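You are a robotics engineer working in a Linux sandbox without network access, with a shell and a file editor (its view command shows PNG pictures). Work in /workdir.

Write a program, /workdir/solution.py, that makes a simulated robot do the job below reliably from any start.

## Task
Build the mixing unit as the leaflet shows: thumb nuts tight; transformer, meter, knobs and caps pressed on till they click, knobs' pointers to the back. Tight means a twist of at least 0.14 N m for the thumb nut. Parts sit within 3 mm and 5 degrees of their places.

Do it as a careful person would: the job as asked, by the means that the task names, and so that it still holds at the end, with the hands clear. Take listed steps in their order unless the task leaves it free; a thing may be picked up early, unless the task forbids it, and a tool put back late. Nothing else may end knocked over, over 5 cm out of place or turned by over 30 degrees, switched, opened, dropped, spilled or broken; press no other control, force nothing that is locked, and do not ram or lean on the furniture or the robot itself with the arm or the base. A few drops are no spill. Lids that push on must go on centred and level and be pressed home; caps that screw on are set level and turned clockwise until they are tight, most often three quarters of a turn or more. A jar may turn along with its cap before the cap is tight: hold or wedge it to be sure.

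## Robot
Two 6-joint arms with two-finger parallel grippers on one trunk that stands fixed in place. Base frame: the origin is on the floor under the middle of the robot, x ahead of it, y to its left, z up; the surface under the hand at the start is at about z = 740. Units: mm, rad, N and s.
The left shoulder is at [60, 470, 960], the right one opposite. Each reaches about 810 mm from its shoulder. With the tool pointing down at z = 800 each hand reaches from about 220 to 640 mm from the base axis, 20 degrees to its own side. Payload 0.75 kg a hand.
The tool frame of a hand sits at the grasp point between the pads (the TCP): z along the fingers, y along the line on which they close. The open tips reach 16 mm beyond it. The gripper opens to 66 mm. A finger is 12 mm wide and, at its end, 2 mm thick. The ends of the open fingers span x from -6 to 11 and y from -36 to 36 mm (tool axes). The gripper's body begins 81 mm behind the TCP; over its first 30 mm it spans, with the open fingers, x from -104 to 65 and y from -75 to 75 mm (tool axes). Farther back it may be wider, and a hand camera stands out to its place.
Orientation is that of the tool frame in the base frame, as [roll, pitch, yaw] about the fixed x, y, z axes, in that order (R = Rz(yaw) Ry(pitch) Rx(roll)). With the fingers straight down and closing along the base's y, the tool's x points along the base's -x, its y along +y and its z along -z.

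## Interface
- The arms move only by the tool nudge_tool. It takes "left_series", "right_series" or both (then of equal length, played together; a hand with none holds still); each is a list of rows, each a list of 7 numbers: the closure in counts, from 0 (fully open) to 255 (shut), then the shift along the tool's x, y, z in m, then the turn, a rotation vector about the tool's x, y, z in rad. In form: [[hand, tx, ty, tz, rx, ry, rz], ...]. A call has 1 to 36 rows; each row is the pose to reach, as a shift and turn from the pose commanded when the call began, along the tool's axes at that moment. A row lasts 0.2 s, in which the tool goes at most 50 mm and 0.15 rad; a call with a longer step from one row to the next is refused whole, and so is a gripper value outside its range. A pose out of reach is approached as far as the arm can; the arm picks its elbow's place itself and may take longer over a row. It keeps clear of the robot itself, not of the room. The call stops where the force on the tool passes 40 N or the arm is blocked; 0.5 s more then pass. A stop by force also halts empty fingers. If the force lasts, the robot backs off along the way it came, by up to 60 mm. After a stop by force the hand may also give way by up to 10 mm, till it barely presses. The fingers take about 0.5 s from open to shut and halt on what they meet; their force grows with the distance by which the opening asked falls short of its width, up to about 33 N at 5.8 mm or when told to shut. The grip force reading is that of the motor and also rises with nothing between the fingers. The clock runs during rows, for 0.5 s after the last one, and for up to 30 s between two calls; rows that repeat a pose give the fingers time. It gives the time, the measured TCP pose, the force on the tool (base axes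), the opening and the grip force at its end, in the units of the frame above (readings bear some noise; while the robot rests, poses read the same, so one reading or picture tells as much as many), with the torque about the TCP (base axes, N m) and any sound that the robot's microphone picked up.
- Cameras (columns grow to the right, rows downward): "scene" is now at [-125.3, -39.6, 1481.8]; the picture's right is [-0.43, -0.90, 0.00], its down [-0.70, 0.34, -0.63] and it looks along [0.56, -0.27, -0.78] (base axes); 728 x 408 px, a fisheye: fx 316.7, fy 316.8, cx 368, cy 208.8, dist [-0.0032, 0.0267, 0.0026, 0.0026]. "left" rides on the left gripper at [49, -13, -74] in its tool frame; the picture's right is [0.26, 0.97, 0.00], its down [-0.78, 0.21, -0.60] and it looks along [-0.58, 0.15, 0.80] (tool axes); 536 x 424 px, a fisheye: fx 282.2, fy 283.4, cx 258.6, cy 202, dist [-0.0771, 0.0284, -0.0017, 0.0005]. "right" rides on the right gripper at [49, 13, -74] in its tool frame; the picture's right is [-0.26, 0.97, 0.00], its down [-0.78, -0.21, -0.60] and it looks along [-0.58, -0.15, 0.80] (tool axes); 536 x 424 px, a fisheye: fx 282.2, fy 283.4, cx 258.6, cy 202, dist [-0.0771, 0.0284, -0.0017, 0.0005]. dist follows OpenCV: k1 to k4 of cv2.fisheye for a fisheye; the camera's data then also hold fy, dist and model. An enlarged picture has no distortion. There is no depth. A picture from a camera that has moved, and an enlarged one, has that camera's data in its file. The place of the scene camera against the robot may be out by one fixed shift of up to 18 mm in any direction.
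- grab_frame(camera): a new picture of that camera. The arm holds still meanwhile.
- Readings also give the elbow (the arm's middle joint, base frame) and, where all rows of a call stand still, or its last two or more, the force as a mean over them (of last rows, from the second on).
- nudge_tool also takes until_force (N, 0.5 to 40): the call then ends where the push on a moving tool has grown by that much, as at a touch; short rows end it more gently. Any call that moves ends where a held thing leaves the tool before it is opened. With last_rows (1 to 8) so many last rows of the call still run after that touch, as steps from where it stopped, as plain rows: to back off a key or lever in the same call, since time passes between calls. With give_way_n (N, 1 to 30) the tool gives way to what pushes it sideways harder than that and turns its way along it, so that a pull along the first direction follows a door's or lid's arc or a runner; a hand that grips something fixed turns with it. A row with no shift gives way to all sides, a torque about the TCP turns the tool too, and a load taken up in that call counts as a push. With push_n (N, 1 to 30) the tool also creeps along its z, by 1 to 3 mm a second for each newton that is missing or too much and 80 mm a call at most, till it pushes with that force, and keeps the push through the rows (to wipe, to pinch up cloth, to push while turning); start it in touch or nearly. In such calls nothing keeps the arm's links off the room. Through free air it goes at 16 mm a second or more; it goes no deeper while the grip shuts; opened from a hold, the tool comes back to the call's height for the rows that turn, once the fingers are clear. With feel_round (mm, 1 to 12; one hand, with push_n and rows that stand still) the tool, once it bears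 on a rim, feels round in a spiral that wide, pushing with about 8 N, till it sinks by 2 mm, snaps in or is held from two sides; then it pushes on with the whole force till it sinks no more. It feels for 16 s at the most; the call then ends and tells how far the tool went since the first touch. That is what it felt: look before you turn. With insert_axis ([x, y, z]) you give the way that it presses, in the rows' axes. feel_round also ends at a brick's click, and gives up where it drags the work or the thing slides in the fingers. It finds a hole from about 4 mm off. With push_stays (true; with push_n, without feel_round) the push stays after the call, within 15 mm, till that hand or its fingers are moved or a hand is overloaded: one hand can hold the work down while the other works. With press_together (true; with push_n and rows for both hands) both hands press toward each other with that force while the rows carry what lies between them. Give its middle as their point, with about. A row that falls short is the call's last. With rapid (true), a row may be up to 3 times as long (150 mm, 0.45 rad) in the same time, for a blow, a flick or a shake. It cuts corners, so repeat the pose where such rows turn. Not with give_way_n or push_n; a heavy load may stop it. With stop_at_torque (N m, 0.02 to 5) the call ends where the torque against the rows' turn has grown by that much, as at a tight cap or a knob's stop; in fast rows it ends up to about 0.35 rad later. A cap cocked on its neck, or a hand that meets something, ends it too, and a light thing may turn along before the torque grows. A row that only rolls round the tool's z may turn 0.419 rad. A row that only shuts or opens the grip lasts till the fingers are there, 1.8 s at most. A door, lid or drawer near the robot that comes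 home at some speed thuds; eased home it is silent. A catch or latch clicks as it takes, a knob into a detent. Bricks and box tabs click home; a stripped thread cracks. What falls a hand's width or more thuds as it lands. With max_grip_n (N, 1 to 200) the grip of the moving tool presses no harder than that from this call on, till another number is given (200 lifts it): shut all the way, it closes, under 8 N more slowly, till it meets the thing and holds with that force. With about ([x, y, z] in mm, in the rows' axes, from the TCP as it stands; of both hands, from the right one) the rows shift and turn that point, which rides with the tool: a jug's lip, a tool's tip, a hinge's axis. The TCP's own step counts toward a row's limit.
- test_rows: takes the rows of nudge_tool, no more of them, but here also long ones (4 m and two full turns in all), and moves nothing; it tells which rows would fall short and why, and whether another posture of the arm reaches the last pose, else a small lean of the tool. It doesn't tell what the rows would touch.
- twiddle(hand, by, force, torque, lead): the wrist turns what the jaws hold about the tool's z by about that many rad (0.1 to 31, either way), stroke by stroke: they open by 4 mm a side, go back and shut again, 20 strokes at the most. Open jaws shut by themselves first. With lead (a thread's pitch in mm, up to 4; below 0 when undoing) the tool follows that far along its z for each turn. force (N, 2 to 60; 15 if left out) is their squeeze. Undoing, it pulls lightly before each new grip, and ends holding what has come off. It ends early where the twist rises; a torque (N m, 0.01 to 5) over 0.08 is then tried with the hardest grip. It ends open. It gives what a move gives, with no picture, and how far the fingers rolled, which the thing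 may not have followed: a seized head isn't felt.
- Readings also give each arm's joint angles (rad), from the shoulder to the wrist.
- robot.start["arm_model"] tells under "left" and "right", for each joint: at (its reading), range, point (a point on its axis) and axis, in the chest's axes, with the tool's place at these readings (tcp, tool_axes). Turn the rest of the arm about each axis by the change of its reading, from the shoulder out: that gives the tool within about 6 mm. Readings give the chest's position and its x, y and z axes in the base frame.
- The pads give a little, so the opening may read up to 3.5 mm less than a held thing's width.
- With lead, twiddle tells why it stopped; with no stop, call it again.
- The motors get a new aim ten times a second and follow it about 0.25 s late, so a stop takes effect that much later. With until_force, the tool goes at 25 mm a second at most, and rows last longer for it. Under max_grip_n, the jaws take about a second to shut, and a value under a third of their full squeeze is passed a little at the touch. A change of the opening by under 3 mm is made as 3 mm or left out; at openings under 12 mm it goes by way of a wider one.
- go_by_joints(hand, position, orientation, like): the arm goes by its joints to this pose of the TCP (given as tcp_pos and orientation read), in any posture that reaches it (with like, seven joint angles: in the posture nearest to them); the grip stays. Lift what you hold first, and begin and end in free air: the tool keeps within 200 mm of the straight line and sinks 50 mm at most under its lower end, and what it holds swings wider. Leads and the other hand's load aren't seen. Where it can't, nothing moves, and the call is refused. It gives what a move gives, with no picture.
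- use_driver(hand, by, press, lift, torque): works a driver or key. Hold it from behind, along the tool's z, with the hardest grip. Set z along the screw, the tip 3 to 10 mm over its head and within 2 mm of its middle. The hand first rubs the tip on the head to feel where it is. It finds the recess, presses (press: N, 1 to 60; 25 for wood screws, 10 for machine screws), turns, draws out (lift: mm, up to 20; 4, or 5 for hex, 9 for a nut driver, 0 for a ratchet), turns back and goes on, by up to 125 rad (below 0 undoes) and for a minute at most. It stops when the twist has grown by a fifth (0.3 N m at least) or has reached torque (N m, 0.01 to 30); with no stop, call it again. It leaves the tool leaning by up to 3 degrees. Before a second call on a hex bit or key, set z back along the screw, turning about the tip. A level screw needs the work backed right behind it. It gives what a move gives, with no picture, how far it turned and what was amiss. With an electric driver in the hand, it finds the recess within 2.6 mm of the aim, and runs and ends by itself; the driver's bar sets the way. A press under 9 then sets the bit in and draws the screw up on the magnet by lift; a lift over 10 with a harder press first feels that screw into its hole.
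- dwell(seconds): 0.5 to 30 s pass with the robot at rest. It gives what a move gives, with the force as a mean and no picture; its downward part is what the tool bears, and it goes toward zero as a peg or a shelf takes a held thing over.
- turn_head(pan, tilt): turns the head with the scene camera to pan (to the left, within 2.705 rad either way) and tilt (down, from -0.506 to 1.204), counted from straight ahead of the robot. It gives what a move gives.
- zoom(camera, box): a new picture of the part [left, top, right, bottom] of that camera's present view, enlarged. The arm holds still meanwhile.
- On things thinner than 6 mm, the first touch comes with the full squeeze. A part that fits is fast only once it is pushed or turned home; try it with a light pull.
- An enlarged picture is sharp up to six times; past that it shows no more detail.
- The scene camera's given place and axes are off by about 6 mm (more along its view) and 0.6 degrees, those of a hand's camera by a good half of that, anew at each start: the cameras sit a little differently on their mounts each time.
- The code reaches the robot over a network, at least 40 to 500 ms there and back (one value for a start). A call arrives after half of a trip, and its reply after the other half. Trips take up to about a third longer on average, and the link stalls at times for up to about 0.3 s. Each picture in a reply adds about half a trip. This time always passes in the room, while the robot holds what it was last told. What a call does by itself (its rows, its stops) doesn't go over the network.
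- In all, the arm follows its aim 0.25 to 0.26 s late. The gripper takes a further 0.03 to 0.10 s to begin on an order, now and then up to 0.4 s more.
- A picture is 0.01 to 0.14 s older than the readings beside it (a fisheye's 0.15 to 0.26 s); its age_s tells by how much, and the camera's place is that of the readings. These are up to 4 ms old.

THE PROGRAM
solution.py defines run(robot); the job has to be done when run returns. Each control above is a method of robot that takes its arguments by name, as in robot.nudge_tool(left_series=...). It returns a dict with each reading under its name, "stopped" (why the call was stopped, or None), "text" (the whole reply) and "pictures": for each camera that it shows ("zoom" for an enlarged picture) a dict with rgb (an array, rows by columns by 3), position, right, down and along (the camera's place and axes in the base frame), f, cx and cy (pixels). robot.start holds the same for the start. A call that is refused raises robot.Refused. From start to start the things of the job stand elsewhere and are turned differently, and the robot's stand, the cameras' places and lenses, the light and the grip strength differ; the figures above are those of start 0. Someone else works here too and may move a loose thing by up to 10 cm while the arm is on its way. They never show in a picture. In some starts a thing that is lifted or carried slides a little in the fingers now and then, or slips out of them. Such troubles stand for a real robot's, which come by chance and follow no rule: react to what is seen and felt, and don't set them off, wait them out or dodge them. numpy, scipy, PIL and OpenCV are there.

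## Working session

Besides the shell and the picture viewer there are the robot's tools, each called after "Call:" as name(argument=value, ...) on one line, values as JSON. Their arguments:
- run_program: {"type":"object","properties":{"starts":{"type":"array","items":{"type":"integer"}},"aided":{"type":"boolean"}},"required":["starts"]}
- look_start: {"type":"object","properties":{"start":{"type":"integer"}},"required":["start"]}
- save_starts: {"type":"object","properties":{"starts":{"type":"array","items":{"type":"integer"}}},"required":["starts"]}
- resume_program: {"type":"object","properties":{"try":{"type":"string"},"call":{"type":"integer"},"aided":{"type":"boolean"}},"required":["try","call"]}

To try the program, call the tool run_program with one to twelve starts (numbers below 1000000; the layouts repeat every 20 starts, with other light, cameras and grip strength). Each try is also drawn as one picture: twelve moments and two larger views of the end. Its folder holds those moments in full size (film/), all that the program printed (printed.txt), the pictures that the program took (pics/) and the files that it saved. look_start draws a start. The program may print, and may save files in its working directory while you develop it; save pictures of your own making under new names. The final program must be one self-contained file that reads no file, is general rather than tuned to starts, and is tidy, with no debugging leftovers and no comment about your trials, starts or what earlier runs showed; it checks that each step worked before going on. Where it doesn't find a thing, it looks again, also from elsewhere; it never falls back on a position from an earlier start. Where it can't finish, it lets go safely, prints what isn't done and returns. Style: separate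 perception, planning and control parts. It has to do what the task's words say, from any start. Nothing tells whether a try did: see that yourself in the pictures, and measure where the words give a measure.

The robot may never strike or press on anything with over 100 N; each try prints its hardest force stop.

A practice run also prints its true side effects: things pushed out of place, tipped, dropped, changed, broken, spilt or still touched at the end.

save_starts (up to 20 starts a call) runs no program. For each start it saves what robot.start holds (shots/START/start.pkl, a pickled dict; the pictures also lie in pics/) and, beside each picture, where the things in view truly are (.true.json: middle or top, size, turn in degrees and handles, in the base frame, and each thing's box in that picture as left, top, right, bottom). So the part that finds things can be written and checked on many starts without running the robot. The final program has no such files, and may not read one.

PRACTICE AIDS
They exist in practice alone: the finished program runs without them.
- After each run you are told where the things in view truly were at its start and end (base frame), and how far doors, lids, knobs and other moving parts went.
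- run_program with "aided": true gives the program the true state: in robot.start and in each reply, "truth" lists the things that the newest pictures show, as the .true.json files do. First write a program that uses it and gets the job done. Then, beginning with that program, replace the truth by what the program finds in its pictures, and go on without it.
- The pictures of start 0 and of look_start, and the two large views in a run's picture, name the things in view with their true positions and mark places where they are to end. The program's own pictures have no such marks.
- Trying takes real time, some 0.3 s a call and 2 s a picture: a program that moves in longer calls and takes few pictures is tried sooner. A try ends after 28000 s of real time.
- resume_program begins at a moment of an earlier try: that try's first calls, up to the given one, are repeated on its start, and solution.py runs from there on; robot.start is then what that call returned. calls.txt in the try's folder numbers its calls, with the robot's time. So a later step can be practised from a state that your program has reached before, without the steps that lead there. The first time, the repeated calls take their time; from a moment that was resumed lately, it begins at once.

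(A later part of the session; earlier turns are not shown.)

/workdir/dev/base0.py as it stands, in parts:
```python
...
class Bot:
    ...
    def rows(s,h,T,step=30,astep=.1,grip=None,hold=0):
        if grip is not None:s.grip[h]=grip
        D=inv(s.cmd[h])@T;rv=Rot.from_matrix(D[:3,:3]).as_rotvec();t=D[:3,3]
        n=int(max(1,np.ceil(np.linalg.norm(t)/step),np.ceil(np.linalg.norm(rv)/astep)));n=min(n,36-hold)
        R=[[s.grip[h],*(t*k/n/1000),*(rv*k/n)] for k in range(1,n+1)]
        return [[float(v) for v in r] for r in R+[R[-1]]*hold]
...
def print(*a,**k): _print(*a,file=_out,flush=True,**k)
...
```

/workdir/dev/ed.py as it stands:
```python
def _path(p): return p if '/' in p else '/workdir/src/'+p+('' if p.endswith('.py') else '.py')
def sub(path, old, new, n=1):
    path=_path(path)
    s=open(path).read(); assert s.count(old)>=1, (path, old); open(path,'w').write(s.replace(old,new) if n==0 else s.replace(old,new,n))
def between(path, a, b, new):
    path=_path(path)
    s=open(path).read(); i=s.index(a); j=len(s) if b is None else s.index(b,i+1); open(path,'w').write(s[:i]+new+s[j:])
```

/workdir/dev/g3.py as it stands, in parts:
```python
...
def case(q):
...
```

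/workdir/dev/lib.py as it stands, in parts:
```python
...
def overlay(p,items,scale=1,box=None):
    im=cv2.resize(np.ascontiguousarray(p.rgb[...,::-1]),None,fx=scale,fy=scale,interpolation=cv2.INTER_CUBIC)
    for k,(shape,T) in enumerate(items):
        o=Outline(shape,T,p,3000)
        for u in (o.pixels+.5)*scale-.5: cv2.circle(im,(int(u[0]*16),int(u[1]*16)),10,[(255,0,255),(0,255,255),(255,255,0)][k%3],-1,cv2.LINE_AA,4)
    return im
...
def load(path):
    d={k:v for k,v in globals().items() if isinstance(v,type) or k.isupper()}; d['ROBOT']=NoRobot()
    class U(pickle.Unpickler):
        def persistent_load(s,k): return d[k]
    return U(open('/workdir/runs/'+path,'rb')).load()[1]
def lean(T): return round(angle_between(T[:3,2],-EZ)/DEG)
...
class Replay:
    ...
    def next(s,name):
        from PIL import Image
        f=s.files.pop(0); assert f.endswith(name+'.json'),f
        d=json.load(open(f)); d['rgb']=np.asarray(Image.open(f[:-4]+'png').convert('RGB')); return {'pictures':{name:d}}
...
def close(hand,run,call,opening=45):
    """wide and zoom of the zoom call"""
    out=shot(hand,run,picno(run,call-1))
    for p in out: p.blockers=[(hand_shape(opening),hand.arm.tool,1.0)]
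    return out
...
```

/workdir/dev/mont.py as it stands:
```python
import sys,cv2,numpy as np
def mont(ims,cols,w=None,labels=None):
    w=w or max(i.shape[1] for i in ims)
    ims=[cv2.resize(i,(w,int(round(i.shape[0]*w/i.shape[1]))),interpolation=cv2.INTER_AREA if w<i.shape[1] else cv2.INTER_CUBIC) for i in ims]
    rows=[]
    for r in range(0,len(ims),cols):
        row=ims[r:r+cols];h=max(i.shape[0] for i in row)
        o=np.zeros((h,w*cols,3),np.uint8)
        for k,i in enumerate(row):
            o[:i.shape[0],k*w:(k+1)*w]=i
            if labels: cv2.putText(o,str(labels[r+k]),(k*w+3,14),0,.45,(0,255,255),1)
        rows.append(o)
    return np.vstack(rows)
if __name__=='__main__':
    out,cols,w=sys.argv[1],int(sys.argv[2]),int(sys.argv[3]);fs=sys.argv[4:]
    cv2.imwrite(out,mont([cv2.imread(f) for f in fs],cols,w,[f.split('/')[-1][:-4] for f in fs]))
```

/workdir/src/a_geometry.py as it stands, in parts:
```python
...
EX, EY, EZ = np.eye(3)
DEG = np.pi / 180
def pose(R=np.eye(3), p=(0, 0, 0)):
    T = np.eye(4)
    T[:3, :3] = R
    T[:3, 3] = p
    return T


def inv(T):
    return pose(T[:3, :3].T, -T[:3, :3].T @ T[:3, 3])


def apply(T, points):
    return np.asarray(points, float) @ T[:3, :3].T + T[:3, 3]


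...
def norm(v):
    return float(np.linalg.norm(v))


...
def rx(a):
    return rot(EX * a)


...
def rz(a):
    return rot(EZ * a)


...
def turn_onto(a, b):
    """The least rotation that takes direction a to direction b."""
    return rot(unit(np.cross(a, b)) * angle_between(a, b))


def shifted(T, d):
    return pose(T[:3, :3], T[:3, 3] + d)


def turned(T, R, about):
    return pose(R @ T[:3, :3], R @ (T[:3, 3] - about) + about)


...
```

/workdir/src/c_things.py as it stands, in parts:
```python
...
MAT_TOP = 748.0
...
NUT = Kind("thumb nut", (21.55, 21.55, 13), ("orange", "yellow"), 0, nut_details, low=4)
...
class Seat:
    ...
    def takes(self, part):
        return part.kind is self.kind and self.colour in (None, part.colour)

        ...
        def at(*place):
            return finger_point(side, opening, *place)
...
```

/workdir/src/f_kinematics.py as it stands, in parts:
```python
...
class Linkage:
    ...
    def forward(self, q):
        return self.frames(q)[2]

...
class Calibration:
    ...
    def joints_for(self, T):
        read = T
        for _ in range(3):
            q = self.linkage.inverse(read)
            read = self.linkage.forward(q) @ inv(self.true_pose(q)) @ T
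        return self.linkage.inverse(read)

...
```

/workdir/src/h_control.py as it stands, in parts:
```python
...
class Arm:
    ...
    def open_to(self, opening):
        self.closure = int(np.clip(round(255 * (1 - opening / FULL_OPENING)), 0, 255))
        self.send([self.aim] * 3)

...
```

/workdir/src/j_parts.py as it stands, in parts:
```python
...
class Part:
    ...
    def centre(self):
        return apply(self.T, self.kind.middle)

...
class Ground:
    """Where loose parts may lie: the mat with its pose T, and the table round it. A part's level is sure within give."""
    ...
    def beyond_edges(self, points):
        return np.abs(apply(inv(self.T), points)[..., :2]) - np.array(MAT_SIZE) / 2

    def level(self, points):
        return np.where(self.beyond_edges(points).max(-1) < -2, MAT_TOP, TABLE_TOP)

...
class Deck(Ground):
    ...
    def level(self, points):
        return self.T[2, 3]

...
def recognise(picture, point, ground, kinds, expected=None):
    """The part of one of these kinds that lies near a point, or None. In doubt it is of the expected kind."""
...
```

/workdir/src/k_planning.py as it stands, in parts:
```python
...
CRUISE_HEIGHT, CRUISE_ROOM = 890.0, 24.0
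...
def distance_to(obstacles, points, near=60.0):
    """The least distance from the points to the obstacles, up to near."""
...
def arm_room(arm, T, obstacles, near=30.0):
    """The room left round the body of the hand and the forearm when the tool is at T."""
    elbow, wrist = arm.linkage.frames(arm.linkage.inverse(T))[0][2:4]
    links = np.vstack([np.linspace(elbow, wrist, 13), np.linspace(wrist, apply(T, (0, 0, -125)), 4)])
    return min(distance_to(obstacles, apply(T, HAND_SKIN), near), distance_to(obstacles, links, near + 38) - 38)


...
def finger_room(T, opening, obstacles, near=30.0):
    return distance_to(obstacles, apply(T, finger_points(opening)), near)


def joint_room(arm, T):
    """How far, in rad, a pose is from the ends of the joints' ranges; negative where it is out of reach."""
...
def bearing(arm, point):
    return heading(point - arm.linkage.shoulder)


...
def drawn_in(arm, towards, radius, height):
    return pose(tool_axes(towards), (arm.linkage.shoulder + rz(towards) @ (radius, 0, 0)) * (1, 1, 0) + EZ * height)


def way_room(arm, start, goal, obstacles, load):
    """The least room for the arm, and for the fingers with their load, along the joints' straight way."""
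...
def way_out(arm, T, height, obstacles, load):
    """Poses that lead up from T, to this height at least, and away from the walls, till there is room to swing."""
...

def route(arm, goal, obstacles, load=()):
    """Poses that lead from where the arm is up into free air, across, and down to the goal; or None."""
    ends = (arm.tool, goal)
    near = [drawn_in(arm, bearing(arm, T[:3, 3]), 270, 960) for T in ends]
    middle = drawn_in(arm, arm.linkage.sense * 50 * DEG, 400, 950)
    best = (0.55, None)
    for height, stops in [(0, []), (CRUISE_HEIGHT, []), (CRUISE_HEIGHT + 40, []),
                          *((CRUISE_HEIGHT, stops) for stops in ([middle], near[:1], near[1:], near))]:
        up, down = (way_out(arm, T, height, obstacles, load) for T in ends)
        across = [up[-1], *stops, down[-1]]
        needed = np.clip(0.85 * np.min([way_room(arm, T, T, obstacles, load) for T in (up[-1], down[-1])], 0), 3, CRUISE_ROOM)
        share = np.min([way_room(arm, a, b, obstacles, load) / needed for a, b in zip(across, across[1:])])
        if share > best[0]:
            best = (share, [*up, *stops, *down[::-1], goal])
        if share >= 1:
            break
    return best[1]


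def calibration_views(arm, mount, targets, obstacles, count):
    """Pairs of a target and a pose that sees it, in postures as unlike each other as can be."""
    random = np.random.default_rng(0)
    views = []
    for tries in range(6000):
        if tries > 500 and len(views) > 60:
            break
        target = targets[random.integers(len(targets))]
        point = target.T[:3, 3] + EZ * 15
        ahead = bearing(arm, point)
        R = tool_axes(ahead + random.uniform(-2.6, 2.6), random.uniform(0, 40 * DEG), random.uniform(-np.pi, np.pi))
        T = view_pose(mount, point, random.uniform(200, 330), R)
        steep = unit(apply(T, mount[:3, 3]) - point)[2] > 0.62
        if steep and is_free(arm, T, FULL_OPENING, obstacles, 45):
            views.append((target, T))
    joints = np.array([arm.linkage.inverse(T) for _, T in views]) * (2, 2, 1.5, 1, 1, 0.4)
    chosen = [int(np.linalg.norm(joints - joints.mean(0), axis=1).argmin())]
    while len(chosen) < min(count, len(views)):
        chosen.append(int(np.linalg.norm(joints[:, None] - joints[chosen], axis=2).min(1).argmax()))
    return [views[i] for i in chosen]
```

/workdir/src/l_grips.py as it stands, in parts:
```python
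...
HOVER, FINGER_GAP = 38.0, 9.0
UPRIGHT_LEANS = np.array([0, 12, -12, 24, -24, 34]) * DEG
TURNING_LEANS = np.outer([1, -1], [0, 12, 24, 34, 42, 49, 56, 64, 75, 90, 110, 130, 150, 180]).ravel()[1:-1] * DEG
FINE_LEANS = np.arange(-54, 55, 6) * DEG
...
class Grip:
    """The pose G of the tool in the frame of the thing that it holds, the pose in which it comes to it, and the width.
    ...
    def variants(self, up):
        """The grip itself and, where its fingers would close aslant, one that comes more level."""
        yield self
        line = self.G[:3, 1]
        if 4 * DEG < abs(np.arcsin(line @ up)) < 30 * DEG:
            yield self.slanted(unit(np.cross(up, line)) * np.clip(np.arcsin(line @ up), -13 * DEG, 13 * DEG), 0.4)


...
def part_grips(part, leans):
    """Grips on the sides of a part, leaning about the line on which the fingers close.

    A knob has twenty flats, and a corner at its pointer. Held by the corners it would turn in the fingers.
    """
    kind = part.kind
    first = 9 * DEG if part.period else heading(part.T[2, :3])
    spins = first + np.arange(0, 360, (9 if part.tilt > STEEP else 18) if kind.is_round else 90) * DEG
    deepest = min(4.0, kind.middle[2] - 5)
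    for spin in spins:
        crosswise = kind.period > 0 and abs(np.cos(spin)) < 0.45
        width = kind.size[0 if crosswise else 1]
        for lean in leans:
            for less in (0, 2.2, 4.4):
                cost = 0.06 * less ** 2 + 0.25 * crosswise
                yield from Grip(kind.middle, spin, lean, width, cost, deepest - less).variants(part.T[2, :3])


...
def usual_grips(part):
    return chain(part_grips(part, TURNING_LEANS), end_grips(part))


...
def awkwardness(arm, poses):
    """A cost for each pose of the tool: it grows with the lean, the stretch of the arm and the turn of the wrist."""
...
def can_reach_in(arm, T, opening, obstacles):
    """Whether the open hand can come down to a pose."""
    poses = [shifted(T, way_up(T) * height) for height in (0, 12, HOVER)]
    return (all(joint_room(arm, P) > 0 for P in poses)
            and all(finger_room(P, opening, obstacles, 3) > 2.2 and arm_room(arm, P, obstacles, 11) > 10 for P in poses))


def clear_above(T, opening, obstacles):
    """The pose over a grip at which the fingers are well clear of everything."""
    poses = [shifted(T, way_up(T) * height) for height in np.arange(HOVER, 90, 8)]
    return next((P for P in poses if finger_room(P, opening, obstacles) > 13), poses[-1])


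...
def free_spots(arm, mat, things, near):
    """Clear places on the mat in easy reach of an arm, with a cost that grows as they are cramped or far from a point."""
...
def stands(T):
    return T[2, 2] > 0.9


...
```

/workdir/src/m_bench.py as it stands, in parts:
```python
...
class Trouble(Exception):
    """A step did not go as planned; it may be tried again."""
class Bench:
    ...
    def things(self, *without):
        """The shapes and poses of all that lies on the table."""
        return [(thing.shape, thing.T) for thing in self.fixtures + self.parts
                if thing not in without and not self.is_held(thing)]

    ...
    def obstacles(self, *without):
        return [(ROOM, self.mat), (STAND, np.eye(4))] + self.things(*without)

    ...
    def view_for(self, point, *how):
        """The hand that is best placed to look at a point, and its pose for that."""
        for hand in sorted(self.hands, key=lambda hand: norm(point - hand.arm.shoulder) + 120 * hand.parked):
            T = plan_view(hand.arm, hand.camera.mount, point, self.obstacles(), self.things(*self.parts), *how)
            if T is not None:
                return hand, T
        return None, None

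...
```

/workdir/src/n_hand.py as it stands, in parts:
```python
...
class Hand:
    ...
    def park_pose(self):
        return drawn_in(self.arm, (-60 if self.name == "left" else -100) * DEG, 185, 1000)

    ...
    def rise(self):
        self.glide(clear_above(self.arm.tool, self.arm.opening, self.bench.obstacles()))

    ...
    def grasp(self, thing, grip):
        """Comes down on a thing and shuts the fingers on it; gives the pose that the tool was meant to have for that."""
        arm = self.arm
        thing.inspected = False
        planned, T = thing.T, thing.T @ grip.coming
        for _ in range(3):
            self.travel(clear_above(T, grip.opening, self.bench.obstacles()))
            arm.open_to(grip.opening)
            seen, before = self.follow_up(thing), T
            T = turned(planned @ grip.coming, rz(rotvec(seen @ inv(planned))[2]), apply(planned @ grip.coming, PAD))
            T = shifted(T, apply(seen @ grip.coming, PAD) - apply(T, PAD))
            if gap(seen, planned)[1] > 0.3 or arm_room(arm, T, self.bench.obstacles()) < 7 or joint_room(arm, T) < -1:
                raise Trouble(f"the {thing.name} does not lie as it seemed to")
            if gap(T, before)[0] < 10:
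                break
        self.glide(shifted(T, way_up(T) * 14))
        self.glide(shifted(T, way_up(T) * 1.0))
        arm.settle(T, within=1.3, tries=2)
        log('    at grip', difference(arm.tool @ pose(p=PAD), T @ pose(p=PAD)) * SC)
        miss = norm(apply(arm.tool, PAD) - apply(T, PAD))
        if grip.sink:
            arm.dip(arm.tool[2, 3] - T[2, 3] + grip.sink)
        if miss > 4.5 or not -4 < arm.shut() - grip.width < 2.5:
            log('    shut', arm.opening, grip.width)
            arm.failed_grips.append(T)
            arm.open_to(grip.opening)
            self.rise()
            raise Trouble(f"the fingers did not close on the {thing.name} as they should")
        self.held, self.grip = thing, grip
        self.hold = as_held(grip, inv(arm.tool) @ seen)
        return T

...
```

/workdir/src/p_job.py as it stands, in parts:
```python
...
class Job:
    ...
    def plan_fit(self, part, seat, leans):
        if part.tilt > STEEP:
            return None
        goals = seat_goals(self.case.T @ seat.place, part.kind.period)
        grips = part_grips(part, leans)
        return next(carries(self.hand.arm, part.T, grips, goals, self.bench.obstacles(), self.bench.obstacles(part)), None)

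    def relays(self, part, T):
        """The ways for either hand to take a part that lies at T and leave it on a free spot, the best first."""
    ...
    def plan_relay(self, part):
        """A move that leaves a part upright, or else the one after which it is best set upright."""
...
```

```bash
cd /workdir; python3 - <<'EOF'
exec(open('/workdir/dev/ed.py').read())
between('k_planning','def route(','def calibration_views','''def detours(arm, start, goal):
    """Lists of poses by which to go from one pose in free air to another, the shortest first."""
    near = [drawn_in(arm, bearing(arm, T[:3, 3]), 270, 960) for T in (start, goal)]
    swung = [turned(T, rz(arm.linkage.sense * 0.45), arm.shoulder) for T in (start, goal)]
    middle = drawn_in(arm, arm.linkage.sense * 50 * DEG, 400, 950)
    return [[middle], near[:1], near[1:], near, swung[:1], swung[1:], swung]


def route(arm, goal, obstacles, load=()):
    """Poses that lead from where the arm is up into free air, across, and down to the goal; or None."""
    best = (0.55, None)
    for height in (0, CRUISE_HEIGHT, CRUISE_HEIGHT + 40):
        up, down = (way_out(arm, T, height, obstacles, load) for T in (arm.tool, goal))
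        needed = np.clip(0.85 * np.min([way_room(arm, T, T, obstacles, load) for T in (up[-1], down[-1])], 0), 3, CRUISE_ROOM)
        for stops in [[], *(detours(arm, up[-1], down[-1]) if height > CRUISE_HEIGHT else [])]:
            across = [up[-1], *stops, down[-1]]
            share = np.min([way_room(arm, a, b, obstacles, load) / needed for a, b in zip(across, across[1:])])
            if share > best[0]:
                best = (share, [*up, *stops, *down[::-1], goal])
            if share >= 1:
                return best[1]
    return best[1]


''')
sub('n_hand','''        planned, T = thing.T, thing.T @ grip.coming
''','''        planned, T = thing.T, thing.T @ grip.coming
        arm.failed_grips.append(T)
''')
sub('n_hand','''            arm.failed_grips.append(T)
            arm.open_to(grip.opening)
            self.rise()
            raise Trouble(f"the fingers did not close on the {thing.name} as they should")
''','''            arm.open_to(grip.opening)
            self.rise()
            raise Trouble(f"the fingers did not close on the {thing.name} as they should")
        arm.failed_grips.pop()
''')
EOF
python3 dev/r24.py 2>&1 | cut -c1-250 | head -3
cat > dev/r25.py <<'EOF'
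exec(open('/workdir/dev/lib.py').read())
job = load('045_start255/s7.ck'); bench = job.bench
print(bench.mat[:3,3], bench.case.T[:3,3], [(p.name, p.centre.round().tolist(), round(p.tilt/DEG)) for p in bench.parts if p.centre[1]>-200])
nut = min([p for p in bench.parts if p.kind is NUT], key=lambda p: norm(p.centre-(356,274,756)))
hand = bench.left
wide, zoom = close(hand,'045_start255',909,50); nut.T = recognise(zoom, np.array([291,36.4,752]), Ground(bench.mat), [NUT], NUT).T
print(nut.centre, nut.tilt/DEG, nut.T)
print(free_spots(bench.right.arm, bench.mat, bench.things(nut), nut.centre))
around = bench.obstacles(nut)
for hand in bench.hands:
    n=0; ok=0
    for grip in usual_grips(nut):
        T = nut.T@grip.coming
        if np.isfinite(awkwardness(hand.arm,T[None])[0]):
            n+=1
            if n%12==1: print(hand.name, lean(T), T[:3,3].round(), round(joint_room(hand.arm,T),2), round(finger_room(T, grip.width+8, bench.obstacles(),30),1), round(arm_room(hand.arm,T,bench.obstacles())))
            ok += can_reach_in(hand.arm, T, grip.width+8, bench.obstacles())
    print(hand.name,n,ok)
cv2.imwrite('/tmp/r78.png', overlay(zoom, [(nut.shape, nut.T)]))
EOF
python3 dev/r25.py 2>&1 | cut -c1-300 | tail -42
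```

```text
[298.5  268.3  750.01] [ 0.75  0.11  2.4  -0.03  0.42  0.09]
0 left 3.41 True z [ 0.14 -0.43 -0.89] q [0.48 0.15 2.55 1.28 0.34 0.95] room 13 True
[ 0.75  0.11  2.4  -0.03  0.42  0.09]
left 50 [279.  28. 760.] 0.17 -3.5 -78
left 30 [296.  39. 768.] 0.39 0.4 29
left 50 [301.  40. 765.] 0.19 -0.8 -5
left 0 [288.  35. 768.] 0.46 2.9 26
left 30 [280.  35. 765.] 0.47 0.8 -51
left 50 [277.  37. 760.] 0.42 -0.2 -86
left 30 [297.  36. 768.] 0.2 0.4 23
left 30 [296.  35. 768.] 0.16 0.4 15
left 518 102
right 50 [279.  41. 759.] -0.04 -1.9 -80
right 30 [283.  41. 763.] 0.03 -1.1 -53
right 0 [289.  38. 766.] 0.19 0.8 24
right 50 [297.  30. 764.] 0.2 -2.1 -8
right 30 [293.  33. 766.] 0.32 -1.4 1
right 0 [290.  39. 766.] 0.18 0.8 16
right 50 [292.  27. 764.] -0.01 -2.1 -1
right 30 [291.  32. 766.] 0.12 -1.4 -1
right 0 [292.  39. 766.] 0.18 0.8 17
right 50 [287.  29. 764.] -1.09 -2.1 -22
right 30 [288.  33. 766.] 0.06 -1.4 -3
right 0 [294.  38. 766.] 0.18 0.7 29
right 50 [283.  33. 764.] 0.27 -2.1 -29
right 30 [287.  35. 766.] 0.35 -1.5 -17
right 0 [294.  36. 766.] 0.19 0.7 30
right 50 [283.  38. 764.] 0.09 -2.2 -32
right 50 [283.  39. 764.] -0.02 -2.1 -30
right 0 [294.  35. 766.] 0.19 0.8 29
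right 0 [293.  34. 766.] 0.2 0.8 30
right 50 [298.  26. 759.] 0.26 -1.5 -22
right 30 [295.  27. 763.] 0.36 -1.1 -1
right 0 [292.  33. 766.] 0.2 0.8 17
right 50 [290.  24. 759.] -0.35 -1.5 -22
right 30 [289.  27. 763.] 0.02 -1.1 2
right 0 [290.  33. 766.] -0.18 0.8 15
right 50 [283.  26. 759.] -0.63 -1.5 -49
right 30 [284.  30. 763.] 0.13 -1.1 -41
right 0 [289.  35. 766.] 0.2 0.7 24
right 50 [279.  33. 759.] 0.31 -1.5 -84
right 30 [282.  35. 763.] 0.31 -1.1 -53
right 0 [288.  36. 766.] 0.2 0.7 24
right 30 [295.  35. 766.] -0.04 -1.5 16
right 373 77
```

```bash
cd /workdir; cat >> dev/r25.py <<'EOF'
print(len(list(islice(job.relays(nut, nut.T), 50))))
nut.inspected=True
EOF
python3 dev/r25.py 2>&1 | cut -c1-600 | grep -v "^left\|^right"; grep -v "settle" runs/045_start255/out.txt | grep "^\[904" | cut -c1-1200
```

```text
[ 455.48 -152.91  747.99] [ 380.04 -186.51  748.  ] [('thumb nut', [357.0, 274.0, 757.0], 0), ('thumb nut', [437.0, 299.0, 751.0], 89), ('yellow gain knob', [286.0, 267.0, 757.0], 121), ('master knob', [396.0, 61.0, 757.0], 0)]
[291.14  36.22 752.25] 179.82969228134596 [[  1.     0.01   0.   291.12]
 [  0.01  -1.    -0.    36.23]
 [  0.     0.    -1.   760.75]
 [  0.     0.     0.     1.  ]]
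[(array([310.7 ,  27.26, 747.98]), np.float64(0.08773219935316198)), (array([330.66,  -2.76, 747.98]), np.float64(0.22271394964786226)), (array([370.66,  -2.81, 747.99]), np.float64(0.3718875785685615)), (array([310.63, -32.74, 747.98]), np.float64(0.9996344808701867)), (array([400.64, -22.85, 747.99]), np.float64(1.0418414703882974)), (array([ 530.47, -163.01,  748.  ]), np.float64(1.2457157838031798)), (array([ 530.42, -203.01,  748.  ]), np.float64(1.353531537872344))]
0
[904 1642s]    refound case 0.8 [-0.74 -0.37 -0.05  0.03 -0.02  4.4 ]
[904 1647s] parts [('blue fader cap', [297.0, -371.0, 756.0], 1), ('red fader cap', [350.0, -560.0, 756.0], 2), ('blue gain knob', [411.0, -393.0, 756.0], 0), ('red gain knob', [394.0, -523.0, 756.0], 0), ('yellow fader cap', [366.0, -387.0, 756.0], 1), ('green fader cap', [354.0, -517.0, 756.0], 1), ('green gain knob', [304.0, -588.0, 756.0], 0), ('yellow gain knob', [359.0, -338.0, 757.0], 0), ('thumb nut', [437.0, 299.0, 751.0], 89), ('yellow gain knob', [286.0, 267.0, 757.0], 121), ('master knob', [396.0, 61.0, 757.0], 0), ('thumb nut', [290.0, 36.0, 752.0], 180)] doubts [[294.0, 219.0, 754.0], [294.0, 269.0, 754.0], [391.0, -72.0, 769.0], [387.0, -177.0, 769.0], [391.0, -107.0, 769.0], [295.0, -329.0, 754.0]]
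[904 1647s] case needs 0 [-1. -0. -0.]
[904 1647s] case needs 0 [-0. -1. -0.]
```

View /tmp/r78.png

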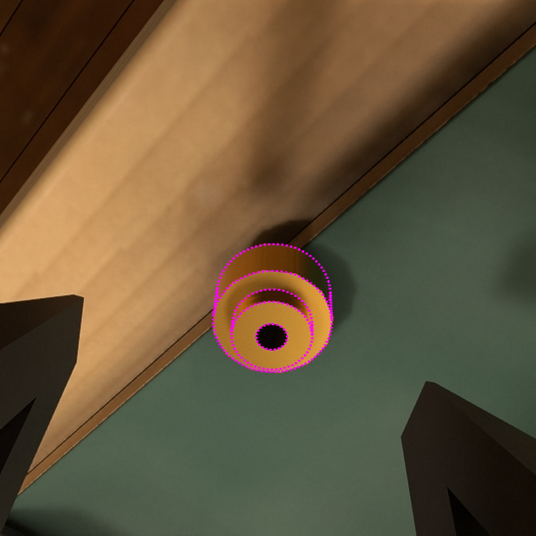

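```bash
cd /workdir; sed -n '/^class Kind/,/^def knob_shape\|^def nut_shape/p' src/c_things.py | head -50; grep -n "= Kind(" -A1 src/c_things.py | cut -c1-200; sed -n '/^class Part/,/^class Deck/p' src/j_parts.py; grep -n "^STEEP" src/*.py
```

```text
class Kind:
    """A kind of small part.

    Its plain body, a box or a cylinder from the height low to the top, is what a search looks for. The whole
    shape then tells which way round the part is; a turn by period about its axis leaves it as it was.
    """

    def __init__(self, name, size, colours, period, add_details, is_round=True, low=0.0):
        self.name, self.colours, self.period, self.is_round, self.low = name, colours, period, is_round, low
        self.size = np.array(size, float)
        self.height = size[2]
        self.middle = np.array([0, 0, (low + self.height) / 2])
        self.plain, self.shape = Shape(1.5), Shape(0.8)
        if not period:
            add_details(self.plain, size[0], self.height)
        elif is_round:
            self.plain.cylinder(0, 0, 0, self.height, size[0])
        else:
            self.plain.box(0, 0, 0, self.height, *size[:2])
        add_details(self.shape, size[0], self.height)
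        spins = np.arange(0, period, 5 * DEG if is_round else np.pi) if period else [0]
        flips = np.arange(0, 360, 180 if is_round else 90) * DEG
        self.turns = np.array([[turned(np.eye(4), rx(flip) @ rz(spin), self.middle) for spin in spins] for flip in flips])
        self.skin = self.shape.edge_points(EX * 1e3)[::2]

    def resting_turns(self):
        """How the plain body may lie on a level top, up to a turn about the upright."""
        turns = [np.eye(3), rx(np.pi / 2)] + [ry(np.pi / 2)] * (not self.is_round)
        return turns + [R @ rx(np.pi) for R in turns] * (self.low > 0)


def nut_details(s, diameter, top):
    s.cylinder(0, 0, 3.9, top, diameter)
    s.cylinder(0, 0, 0, 3.9, 14.4)
    for z, facing in ((top, EZ), (0, -EZ)):
        s.circle(0, 0, z, 5.5, facing=facing)
        s.mark(grid([-4, 4], [-4, 0, 4], [z]), z * EZ, facing)


def transformer_details(s, diameter, top):
    s.cylinder(0, 0, 1.5, top - 1, diameter, edges="ts", weight=0.6)
    s.circle(0, 0, 1.5, diameter, facing=EZ, weight=0.4)
    s.cylinder(0, 0, top - 1, top, diameter - 2, edges="t")
    s.cylinder(0, 0, 0, 1.5, diameter - 2.5, edges="")
    s.circle(0, 0, 0, diameter - 2.5, facing=-EZ)


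def knob_details(s, diameter, top):
    r = diameter / 2
    s.cylinder(0, 0, 0, top - 1, diameter)
208:NUT = Kind("thumb nut", (21.55, 21.55, 13), ("orange", "yellow"), 0, nut_details, low=4)
209:TRANSFORMER = Kind("transformer", (21.85, 21.85, 24), ("orange", "yellow"), 0, transformer_details)
210:METER = Kind("meter", (23.4, 31.4, 33.8), ("black", "orange", "yellow"), 2 * np.pi, meter_details, is_round=False)
211:MASTER = Kind("master knob", (27.8, 27.8, 17), ("black",), 2 * np.pi, knob_details)
212:KNOB = Kind("gain knob", (19.85, 19.85, 17), tuple(CHANNELS), 2 * np.pi, knob_details)
213:CAP = Kind("fader cap", (21.6, 15, 15), tuple(CHANNELS), np.pi, cap_details, is_round=False)
214-KINDS = (NUT, TRANSFORMER, METER, MASTER, KNOB, CAP)
class Part:
    """A small part as last seen. Its margins tell how sure it is which end is its top, and where it points."""

    inspected = False

    def __init__(self, kind, colour, T, score=0.0, merit=0.0):
        self.kind, self.colour, self.T, self.score, self.merit = kind, colour, T, score, merit
        self.shape = kind.shape
        self.end_margin = self.spin_margin = 0.0

    @property
    def centre(self):
        return apply(self.T, self.kind.middle)

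    @property
    def tilt(self):
        return angle_between(self.T[:3, 2], EZ)

    @property
    def period(self):
        """The turn about its axis that makes no odds, 0 for any. Where a part on its side points makes none."""
        if self.tilt > STEEP:
            return 0 if self.kind.is_round else np.pi
        return self.kind.period

    @property
    def is_sure(self):
        return self.score > 0.68 and self.merit > 45

    @property
    def top_margin(self):
        """How sure it is which end is its top; the meter has to show its dial for that."""
        return self.spin_margin / 2 if self.kind is METER else self.end_margin

    @property
    def name(self):
        return f"{self.colour} {self.kind.name}" if self.kind in (KNOB, CAP) else self.kind.name


class Ground:
    """Where loose parts may lie: the mat with its pose T, and the table round it. A part's level is sure within give."""

    area, give = TABLE_AREA, 0.7

    def __init__(self, T):
        self.T = T

    def room(self, points):
        """How far points lie inside the area."""
        local = apply(inv(self.T), points)[..., :2]
        return np.minimum(local - self.area[0], self.area[1] - local).min(-1)

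    def beyond_edges(self, points):
        return np.abs(apply(inv(self.T), points)[..., :2]) - np.array(MAT_SIZE) / 2

    def level(self, points):
        return np.where(self.beyond_edges(points).max(-1) < -2, MAT_TOP, TABLE_TOP)

    def tipping_axes(self, point):
        side = np.sign(apply(inv(self.T), point))
        return [np.cross(EZ, side[i] * self.T[:3, i]) for i, beyond in enumerate(self.beyond_edges(point)) if -6 < beyond < 22]

    def spots_in(self, picture, cell=2.0):
        """Places at which something stands out from both the row and the column that it lies in."""
        xs, ys = np.arange(-270, 230, cell), np.arange(-540, 600, cell)
        plan = apply(self.T, grid(xs, ys, [6])).reshape(len(ys), len(xs), 3)
        pixels = picture.project(plan)
        view = picture.sample(pixels, picture.even)
        usual = (np.median([np.roll(view, 5 * k, axis) for k in range(-5, 6)], 0) for axis in (0, 1))
        oddness = np.minimum(*(np.linalg.norm(view - colour, axis=2) for colour in usual))
        oddness = cv2.GaussianBlur(np.clip(oddness - 12, 0, 50) * picture.inside(pixels), (0, 0), 6 / cell)
        points = peaks_of(oddness, 7, plan)
        return points[(self.room(points) > 0) & picture.sees(points + EZ * 6)]


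class Deck(Ground):
src/j_parts.py:6:STEEP = 50 * DEG
```

```bash
cd /workdir; python3 - <<'EOF'
exec(open('/workdir/dev/ed.py').read())
sub('l_grips','110, 130, 150, 180]','110, 130, 140, 150, 180]')
sub('l_grips','''                cost = 0.06 * less ** 2 + 0.25 * crosswise
                yield from Grip(kind.middle, spin, lean, width, cost, deepest - less).variants(part.T[2, :3])
''','''                point, depth = (kind.middle - EZ * less, deepest) if part.T[2, 2] < -0.8 else (kind.middle, deepest - less)
                yield from Grip(point, spin, lean, width, 0.06 * less ** 2 + 0.25 * crosswise, depth).variants(part.T[2, :3])
''')
EOF
cat > dev/r26.py <<'EOF'
# fuzz: any resting pose, anywhere -> relays till it can be fitted
exec(open('/workdir/dev/lib.py').read())
seed=int(sys.argv[1]); N=int(sys.argv[2]); only = sys.argv[3:] 
cks=sorted(glob.glob('/workdir/runs/04[235]_start*/s[2369].ck'))
def put(arm, T): arm.read = arm.linkage.forward(arm.calibration.joints_for(T))
def rest(kind, R, at):
    T = pose(R, -R @ kind.middle * (1, 1, 0) - EZ * (kind.skin @ R.T)[:, 2].min()); return pose(p=at) @ T
def trial(k):
    rng=np.random.default_rng(k)
    ck=cks[rng.integers(len(cks))][len('/workdir/runs/'):]
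    job=load(ck); bench=job.bench
    for h in bench.hands: h.arm.failed_grips=[]
    seat=bench.open_seats[0 if len(bench.open_seats)>13 else rng.integers(len(bench.open_seats))]
    part=next((p for p in bench.parts if seat.takes(p) or p.kind is seat.kind), None)
    if part is None: return
    kind=part.kind
    how=rng.choice(['up','side','side','down'])
    R=rz(rng.uniform(0,6.28))@{'up':np.eye(3),'side':rx(np.pi/2)@rz(rng.integers(4)*np.pi/2),'down':rx(np.pi)}[how]
    for _ in range(100):
        local=np.array([rng.uniform(-200,100),rng.uniform(-430,440),0]); at=apply(bench.mat,local); at[2]=Ground(bench.mat).level(at)
        part.T=rest(kind,R,at)
        if distance_to(bench.things(part),apply(part.T,kind.skin))>1 and min(norm((at-h.arm.shoulder)[:2]) for h in bench.hands)<600 and abs(Ground(bench.mat).beyond_edges(at).max())>10: break
    tag=f'{k} {ck[9:]} {kind.name} {how} {local[:2].round()} gap {distance_to(bench.things(part),apply(part.T,kind.skin)):.0f}'
    t=time.time(); hist=[]
    for moves in range(7):
        hand,V=bench.view_for(part.centre,None,138.0,32*DEG)
        if hand is None: print(tag,'FAIL no view',hist); return
        put(hand.arm,V)
        plan=job.plan_fit(part,seat,UPRIGHT_LEANS[:None if moves else 3])
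        last=bool(plan)
        if not plan:
            try: plan=job.plan_relay(part)
            except Trouble as e: print(tag,'FAIL',e,hist,flush=True); return
        h=getattr(bench,plan.hand)
        if h is not hand: put(h.arm,h.park_pose())
        G=clear_above(part.T@plan.grip.coming,plan.grip.opening,bench.obstacles())
        if route(h.arm,G,bench.obstacles()) is None: hist.append('NOROUTE1')
        put(h.arm,G)
        if route(h.arm,shifted(plan.goal@plan.grip.G,EZ*HOVER),bench.obstacles(part),[apply(inv(plan.grip.G),part.shape.rows[::8,:3])]) is None: hist.append('NOROUTE2')
        if last: print(tag,'ok',hist,round(time.time()-t),flush=True); return
        hist.append(f'{plan.hand[0]}{plan.cost:.1f}')
        Rg=plan.goal[:3,:3]
        if stands(plan.goal): Rg=turn_onto(Rg[:,2],EZ)@Rg
        part.T=rest(kind,Rg,apply(plan.goal,kind.middle)*(1,1,0)+EZ*MAT_TOP)
    print(tag,'FAIL too many',hist,flush=True)
for k in (map(int,only) if only else range(seed,seed+N)): trial(k)
EOF
export OMP_NUM_THREADS=1; (timeout 400 python3 dev/r26.py 0 200 > /tmp/f0.txt 2>&1 &); timeout 400 python3 dev/r26.py 1000 200 > /tmp/f1.txt 2>&1; cat /tmp/f0.txt /tmp/f1.txt | wc -l;  cat /tmp/f0.txt /tmp/f1.txt | grep "FAIL\|NOROUTE\|Error" | cut -c1-170; cat /tmp/f0.txt /tmp/f1.txt | grep " ok " | awk '{n=gsub(/\047/,"")/2; c[n]++} END{for(k in c) print k, c[k]}'
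```

```text
85
16 236/s9.ck fader cap down [-194.  331.] gap 60 FAIL the red fader cap is out of reach []
41 225/s6.ck fader cap down [  58. -136.] gap 25 FAIL the blue fader cap is out of reach []
42 204/s3.ck transformer down [-132.   52.] gap 19 FAIL the transformer is out of reach []
1033 238/s3.ck transformer down [-136.   42.] gap 23 FAIL the transformer is out of reach []
0 16
1 38
2 27
```

```bash
cd /workdir; grep -v "settle\|withheld" runs/045_start245/out.txt | grep -n "STEP\|TROUBLE\|>>" | cut -c1-150 | sed -n 8,40p;  grep -v "settle\|withheld" runs/045_start245/out.txt | sed -n '/STEP 6/,/CHECKPOINT s6/p' | cut -c1-150 | head -24;  grep "parts \[" runs/045_start245/out.txt | grep -o "^\[[0-9]* \|('yellow gain[^)]*)" | tr '\n' ' ' | cut -c1-900
```

```text
122:[356 645s] STEP 5 the panel
128:[367 665s]    >> nudge_tool stopped in row 7 (right hand): the held thing left the tool; the commanded pose is now the measured one
129:[367 665s] TROUBLE the hand was stopped on its way
148:[404 737s] STEP 6 the thumb nut at [ 77. 117.]
165:[426 787s]    >> nudge_tool stopped in row 6 (left hand): the arm was blocked (hand on something outside); the commanded pose is now the measured 
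193:[602 1151s] STEP 7 the thumb nut at [ -77. -117.]
223:[775 1466s] STEP 8 the thumb nut at [  77. -117.]
256:[956 1712s] STEP 9 the thumb nut at [-77. 117.]
289:[1131 1939s] STEP 10 the master knob at [-40. -74.]
313:[1187 1992s]    >> nudge_tool heard: snap
318:[1192 1996s] STEP 11 the red gain knob at [22. 80.]
341:[1248 2051s]    >> nudge_tool heard: snap
346:[1253 2054s] STEP 12 the yellow gain knob at [22. 44.]
367:[1343 2167s] TROUBLE no yellow gain knob is to be seen
378:[1384 2202s] TROUBLE no yellow gain knob is to be seen
389:[1426 2238s] TROUBLE no yellow gain knob is to be seen
400:[1466 2272s] TROUBLE no yellow gain knob is to be seen
411:[1506 2307s] TROUBLE no yellow gain knob is to be seen
422:[1547 2345s] TROUBLE no yellow gain knob is to be seen
[404 737s] STEP 6 the thumb nut at [ 77. 117.]
[404 737s] case needs 0 [-1. -0. -0.]
[404 737s] case needs 44 [-0. -1. -0.]
[411 744s]     sight case [0.76] 918 [  0.4   -0.26   1.35  -0.55  -0.07 -10.08]
[413 746s]    shove [0. 0. 0.] 56 [ 1.78  2.78 -1.62  6.15  2.8   4.95] [1.5, -0.5, 0.3]
[414 748s]    shove [-0.39 -0.61  0.36] 46 [ 4.75  5.97 -3.79 11.08  4.31  9.94] [3.9, -0.9, -1.0]
[415 750s]    shove [-1.44 -1.93  1.19] 46 [ 5.95  6.44 -1.84  1.08  4.47 10.26] [2.1, 4.0, -0.4]
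[416 752s]    shove [-2.75 -3.34  1.59] 46 [ 4.47  6.2  -0.28  1.2  16.5   8.58] [0.1, 8.8, 0.7]
[417 755s]    shove [-3.73 -4.7   1.66] 46 [ 2.77  6.48 -7.27  4.02 20.83  9.61] [6.6, 2.7, -2.0]
[418 758s]    shove [-4.34 -6.13  3.16] 46 [ 2.09  4.28 -4.54 -8.09 27.59 11.4 ] [7.0, 5.9, -1.7]
[419 761s]    shove [-4.8  -7.07  4.16] 44 [  1.89   3.17   0.88 -17.33  37.45  13.54] [5.2, 6.8, -1.2]
[420 764s]    shove [-5.21 -7.77  3.96] 41 [  2.21   0.21   6.14 -28.46  44.69  31.63] [-3.3, 15.2, -0.1]
[421 767s]    shove [-5.7  -7.82  2.61] 35 [  3.07   2.78   7.99 -28.38  70.56  55.42] [-2.5, 19.1, 6.3]
[422 772s]    shove [-6.38 -8.43  1.11] 31 [  4.24   1.29   9.4  -35.13  60.39  56.76] [2.5, 15.7, 7.5]
[423 775s]    shove [-7.31 -8.71 -0.39] 26 [  7.44   4.96   9.8  -31.7   69.26  68.45] [4.0, 16.6, 11.0]
[424 779s]    shove [-8.81 -9.8  -1.  ] 25 [  4.2    0.96  10.58 -35.42  72.81  70.89] [-3.8, 21.3, 4.1]
[425 784s]    shove [ -9.73 -10.01  -1.  ] 20 [  2.89   2.34  10.32 -38.07  90.64  76.24] [6.9, 13.6, 10.3]
[426 787s]    >> nudge_tool stopped in row 6 (left hand): the arm was blocked (hand on something outside); the commanded pose is now the measured one
[431 792s]     sight case [0.68, 0.77] 979 [ -11.41    4.35    1.68   -0.35   -1.04 -149.46]
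[431 793s] case needs 12 [-0. -1. -0.]
[436 798s]     view left ('thumb nut', 0.89, 81, array([373.7,  32.6, 756.4]), 0, 120, 120)
[436 798s] fit thumb nut 0.23 12
[444 805s]     track 0.87 [-1.58  0.46 -0.23  8.72  3.42 -8.62]
[447 807s]     at grip [  0.48  -1.06   1.13 -10.26 -11.72   1.09]
[11  ('yellow gain knob', [443.0, -396.0, 757.0], 0) ('yellow gain knob', [332.0, 178.0, 757.0], 124) [70  ('yellow gain knob', [443.0, -396.0, 757.0], 0) ('yellow gain knob', [332.0, 178.0, 757.0], 124) [128  ('yellow gain knob', [443.0, -396.0, 757.0], 0) ('yellow gain knob', [332.0, 178.0, 757.0], 124) [374  ('yellow gain knob', [443.0, -396.0, 757.0], 0) ('yellow gain knob', [332.0, 178.0, 757.0], 124) [1270  [1274  [1328  ('yellow gain knob', [441.0, -396.0, 757.0], 0) [1338  ('yellow gain knob', [443.0, -397.0, 756.0], 0) [1351  ('yellow gain knob', [441.0, -396.0, 757.0], 0) [1361  ('yellow gain knob', [443.0, -397.0, 756.0], 0) [1370  ('yellow gain knob', [443.0, -397.0, 756.0], 0) [1379  ('yellow gain knob', [443.0, -397.0, 756.0], 0) [1392  ('yellow gain knob', [441.0, -396.0, 757.0], 0) [1402  ('yellow gain knob', [443.0, -397.0, 756.0], 0) [1412  ('yellow gain knob', [443.0, 
```

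```bash
cd /workdir; grep -v "settle\|withheld" runs/045_start245/out.txt | sed -n '346,378p' | cut -c1-150; ls runs/045_start245/ov | awk -F_ '$1>1253 && $1<1350' | tr '\n' ' '; o=runs/045_start245/ov; python3 dev/mont.py /tmp/r79.png 3 420 $(ls $o/* | awk -F'/' '{split($NF,a,"_"); if (a[1]>1253 && a[1]<1350) print}' | head -5) runs/045_start245/film/$(ls runs/045_start245/film | tail -1)
```

```text
[1253 2054s] STEP 12 the yellow gain knob at [22. 44.]
[1253 2054s] case needs 0 [-1. -0. -0.]
[1259 2059s]     view right ('yellow gain knob', 0.25, -21, array([ 433.8, -402.3,  758.4]), 88, 11, 4)
[1266 2068s]     view left ('yellow fader cap', 0.67, 54, array([332.6, 202.9, 754.5]), 108, 14, 99)
[1270 2072s] parts [('blue fader cap', [366.0, -485.0, 756.0], 0), ('blue gain knob', [332.0, -559.0, 757.0], 0), ('red fader cap', [446.0, -499.0, 75
[1274 2075s] parts [('blue fader cap', [366.0, -485.0, 756.0], 0), ('blue gain knob', [332.0, -559.0, 757.0], 0), ('red fader cap', [446.0, -499.0, 75
[1279 2079s]     view left ('yellow fader cap', 0.7, 48, array([333.4, 185.6, 755.8]), 113, 7, 99)
[1283 2086s]     view left ('yellow fader cap', 0.81, 44, array([331.2, 183.6, 752.2]), 130, 4, 99)
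[1288 2093s]     view left ('yellow gain knob', 0.32, -3, array([356.1, 184.3, 758. ]), 89, 7, 2)
[1292 2099s]     view left ('yellow fader cap', 0.72, 46, array([333.2, 213.1, 756.7]), 56, 2, 99)
[1297 2106s]     view left ('yellow gain knob', 0.33, 11, array([355.4, 211. , 757.9]), 92, 11, 0)
[1301 2113s]     view left ('yellow gain knob', 0.57, 41, array([330.1, 206.6, 751.2]), 90, 4, 10)
[1308 2126s]     view right ('yellow gain knob', 0.56, 19, array([ 467.5, -187.4,  810. ]), 102, 7, 7)
[1313 2135s]     view right ('yellow gain knob', 0.45, 14, array([ 413.5, -220. ,  807.3]), 64, 25, 9)
[1317 2141s]     view right ('yellow gain knob', 0.5, 13, array([ 412.9, -266.4,  808.3]), 66, 17, 15)
[1321 2146s]     view right None
[1328 2152s]    refound case 0.79 [-0.42  0.49 -0.06  0.06 -0.05 -1.21]
[1328 2155s] parts [('blue fader cap', [366.0, -485.0, 756.0], 0), ('blue gain knob', [332.0, -559.0, 757.0], 0), ('red fader cap', [446.0, -499.0, 75
[1333 2160s]     view right ('yellow gain knob', 0.36, -6, array([ 430.7, -406.7,  758. ]), 88, 11, 1)
[1338 2163s] parts [('blue fader cap', [366.0, -485.0, 756.0], 0), ('blue gain knob', [332.0, -559.0, 757.0], 0), ('red fader cap', [446.0, -499.0, 75
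[1343 2167s]     view right None
[1343 2167s] TROUBLE no yellow gain knob is to be seen
[1351 2173s]    refound case 0.79 [ 0.01 -0.   -0.06  0.06 -0.05 -0.03]
[1351 2175s] parts [('blue fader cap', [366.0, -485.0, 756.0], 0), ('blue gain knob', [332.0, -559.0, 757.0], 0), ('red fader cap', [446.0, -499.0, 75
[1351 2175s] case needs 0 [-1. -0. -0.]
[1356 2181s]     view right ('yellow gain knob', 0.36, -7, array([ 430.8, -406.5,  757.8]), 87, 13, 1)
[1361 2184s] parts [('blue fader cap', [366.0, -485.0, 756.0], 0), ('blue gain knob', [332.0, -559.0, 757.0], 0), ('red fader cap', [446.0, -499.0, 75
[1366 2188s]     view right ('yellow gain knob', 0.26, -15, array([ 430.8, -408.5,  758.4]), 85, 12, 1)
[1370 2191s] parts [('blue fader cap', [366.0, -485.0, 756.0], 0), ('blue gain knob', [332.0, -559.0, 757.0], 0), ('red fader cap', [446.0, -499.0, 75
[1375 2195s]     view right ('yellow gain knob', 0.35, -12, array([ 430.6, -406.1,  757.8]), 84, 6, 0)
[1379 2198s] parts [('blue fader cap', [366.0, -485.0, 756.0], 0), ('blue gain knob', [332.0, -559.0, 757.0], 0), ('red fader cap', [446.0, -499.0, 75
[1384 2202s]     view right ('yellow gain knob', 0.31, -12, array([ 430.9, -408.9,  758.4]), 87, 6, 1)
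[1384 2202s] TROUBLE no yellow gain knob is to be seen
1259_view.jpg 1266_view.jpg 1279_view.jpg 1283_view.jpg 1288_view.jpg 1292_view.jpg 1297_view.jpg 1301_view.jpg 1308_view.jpg 1313_view.jpg 1317_view.jpg 1321_view.jpg 1333_view.jpg 1343_view.jpg 
```

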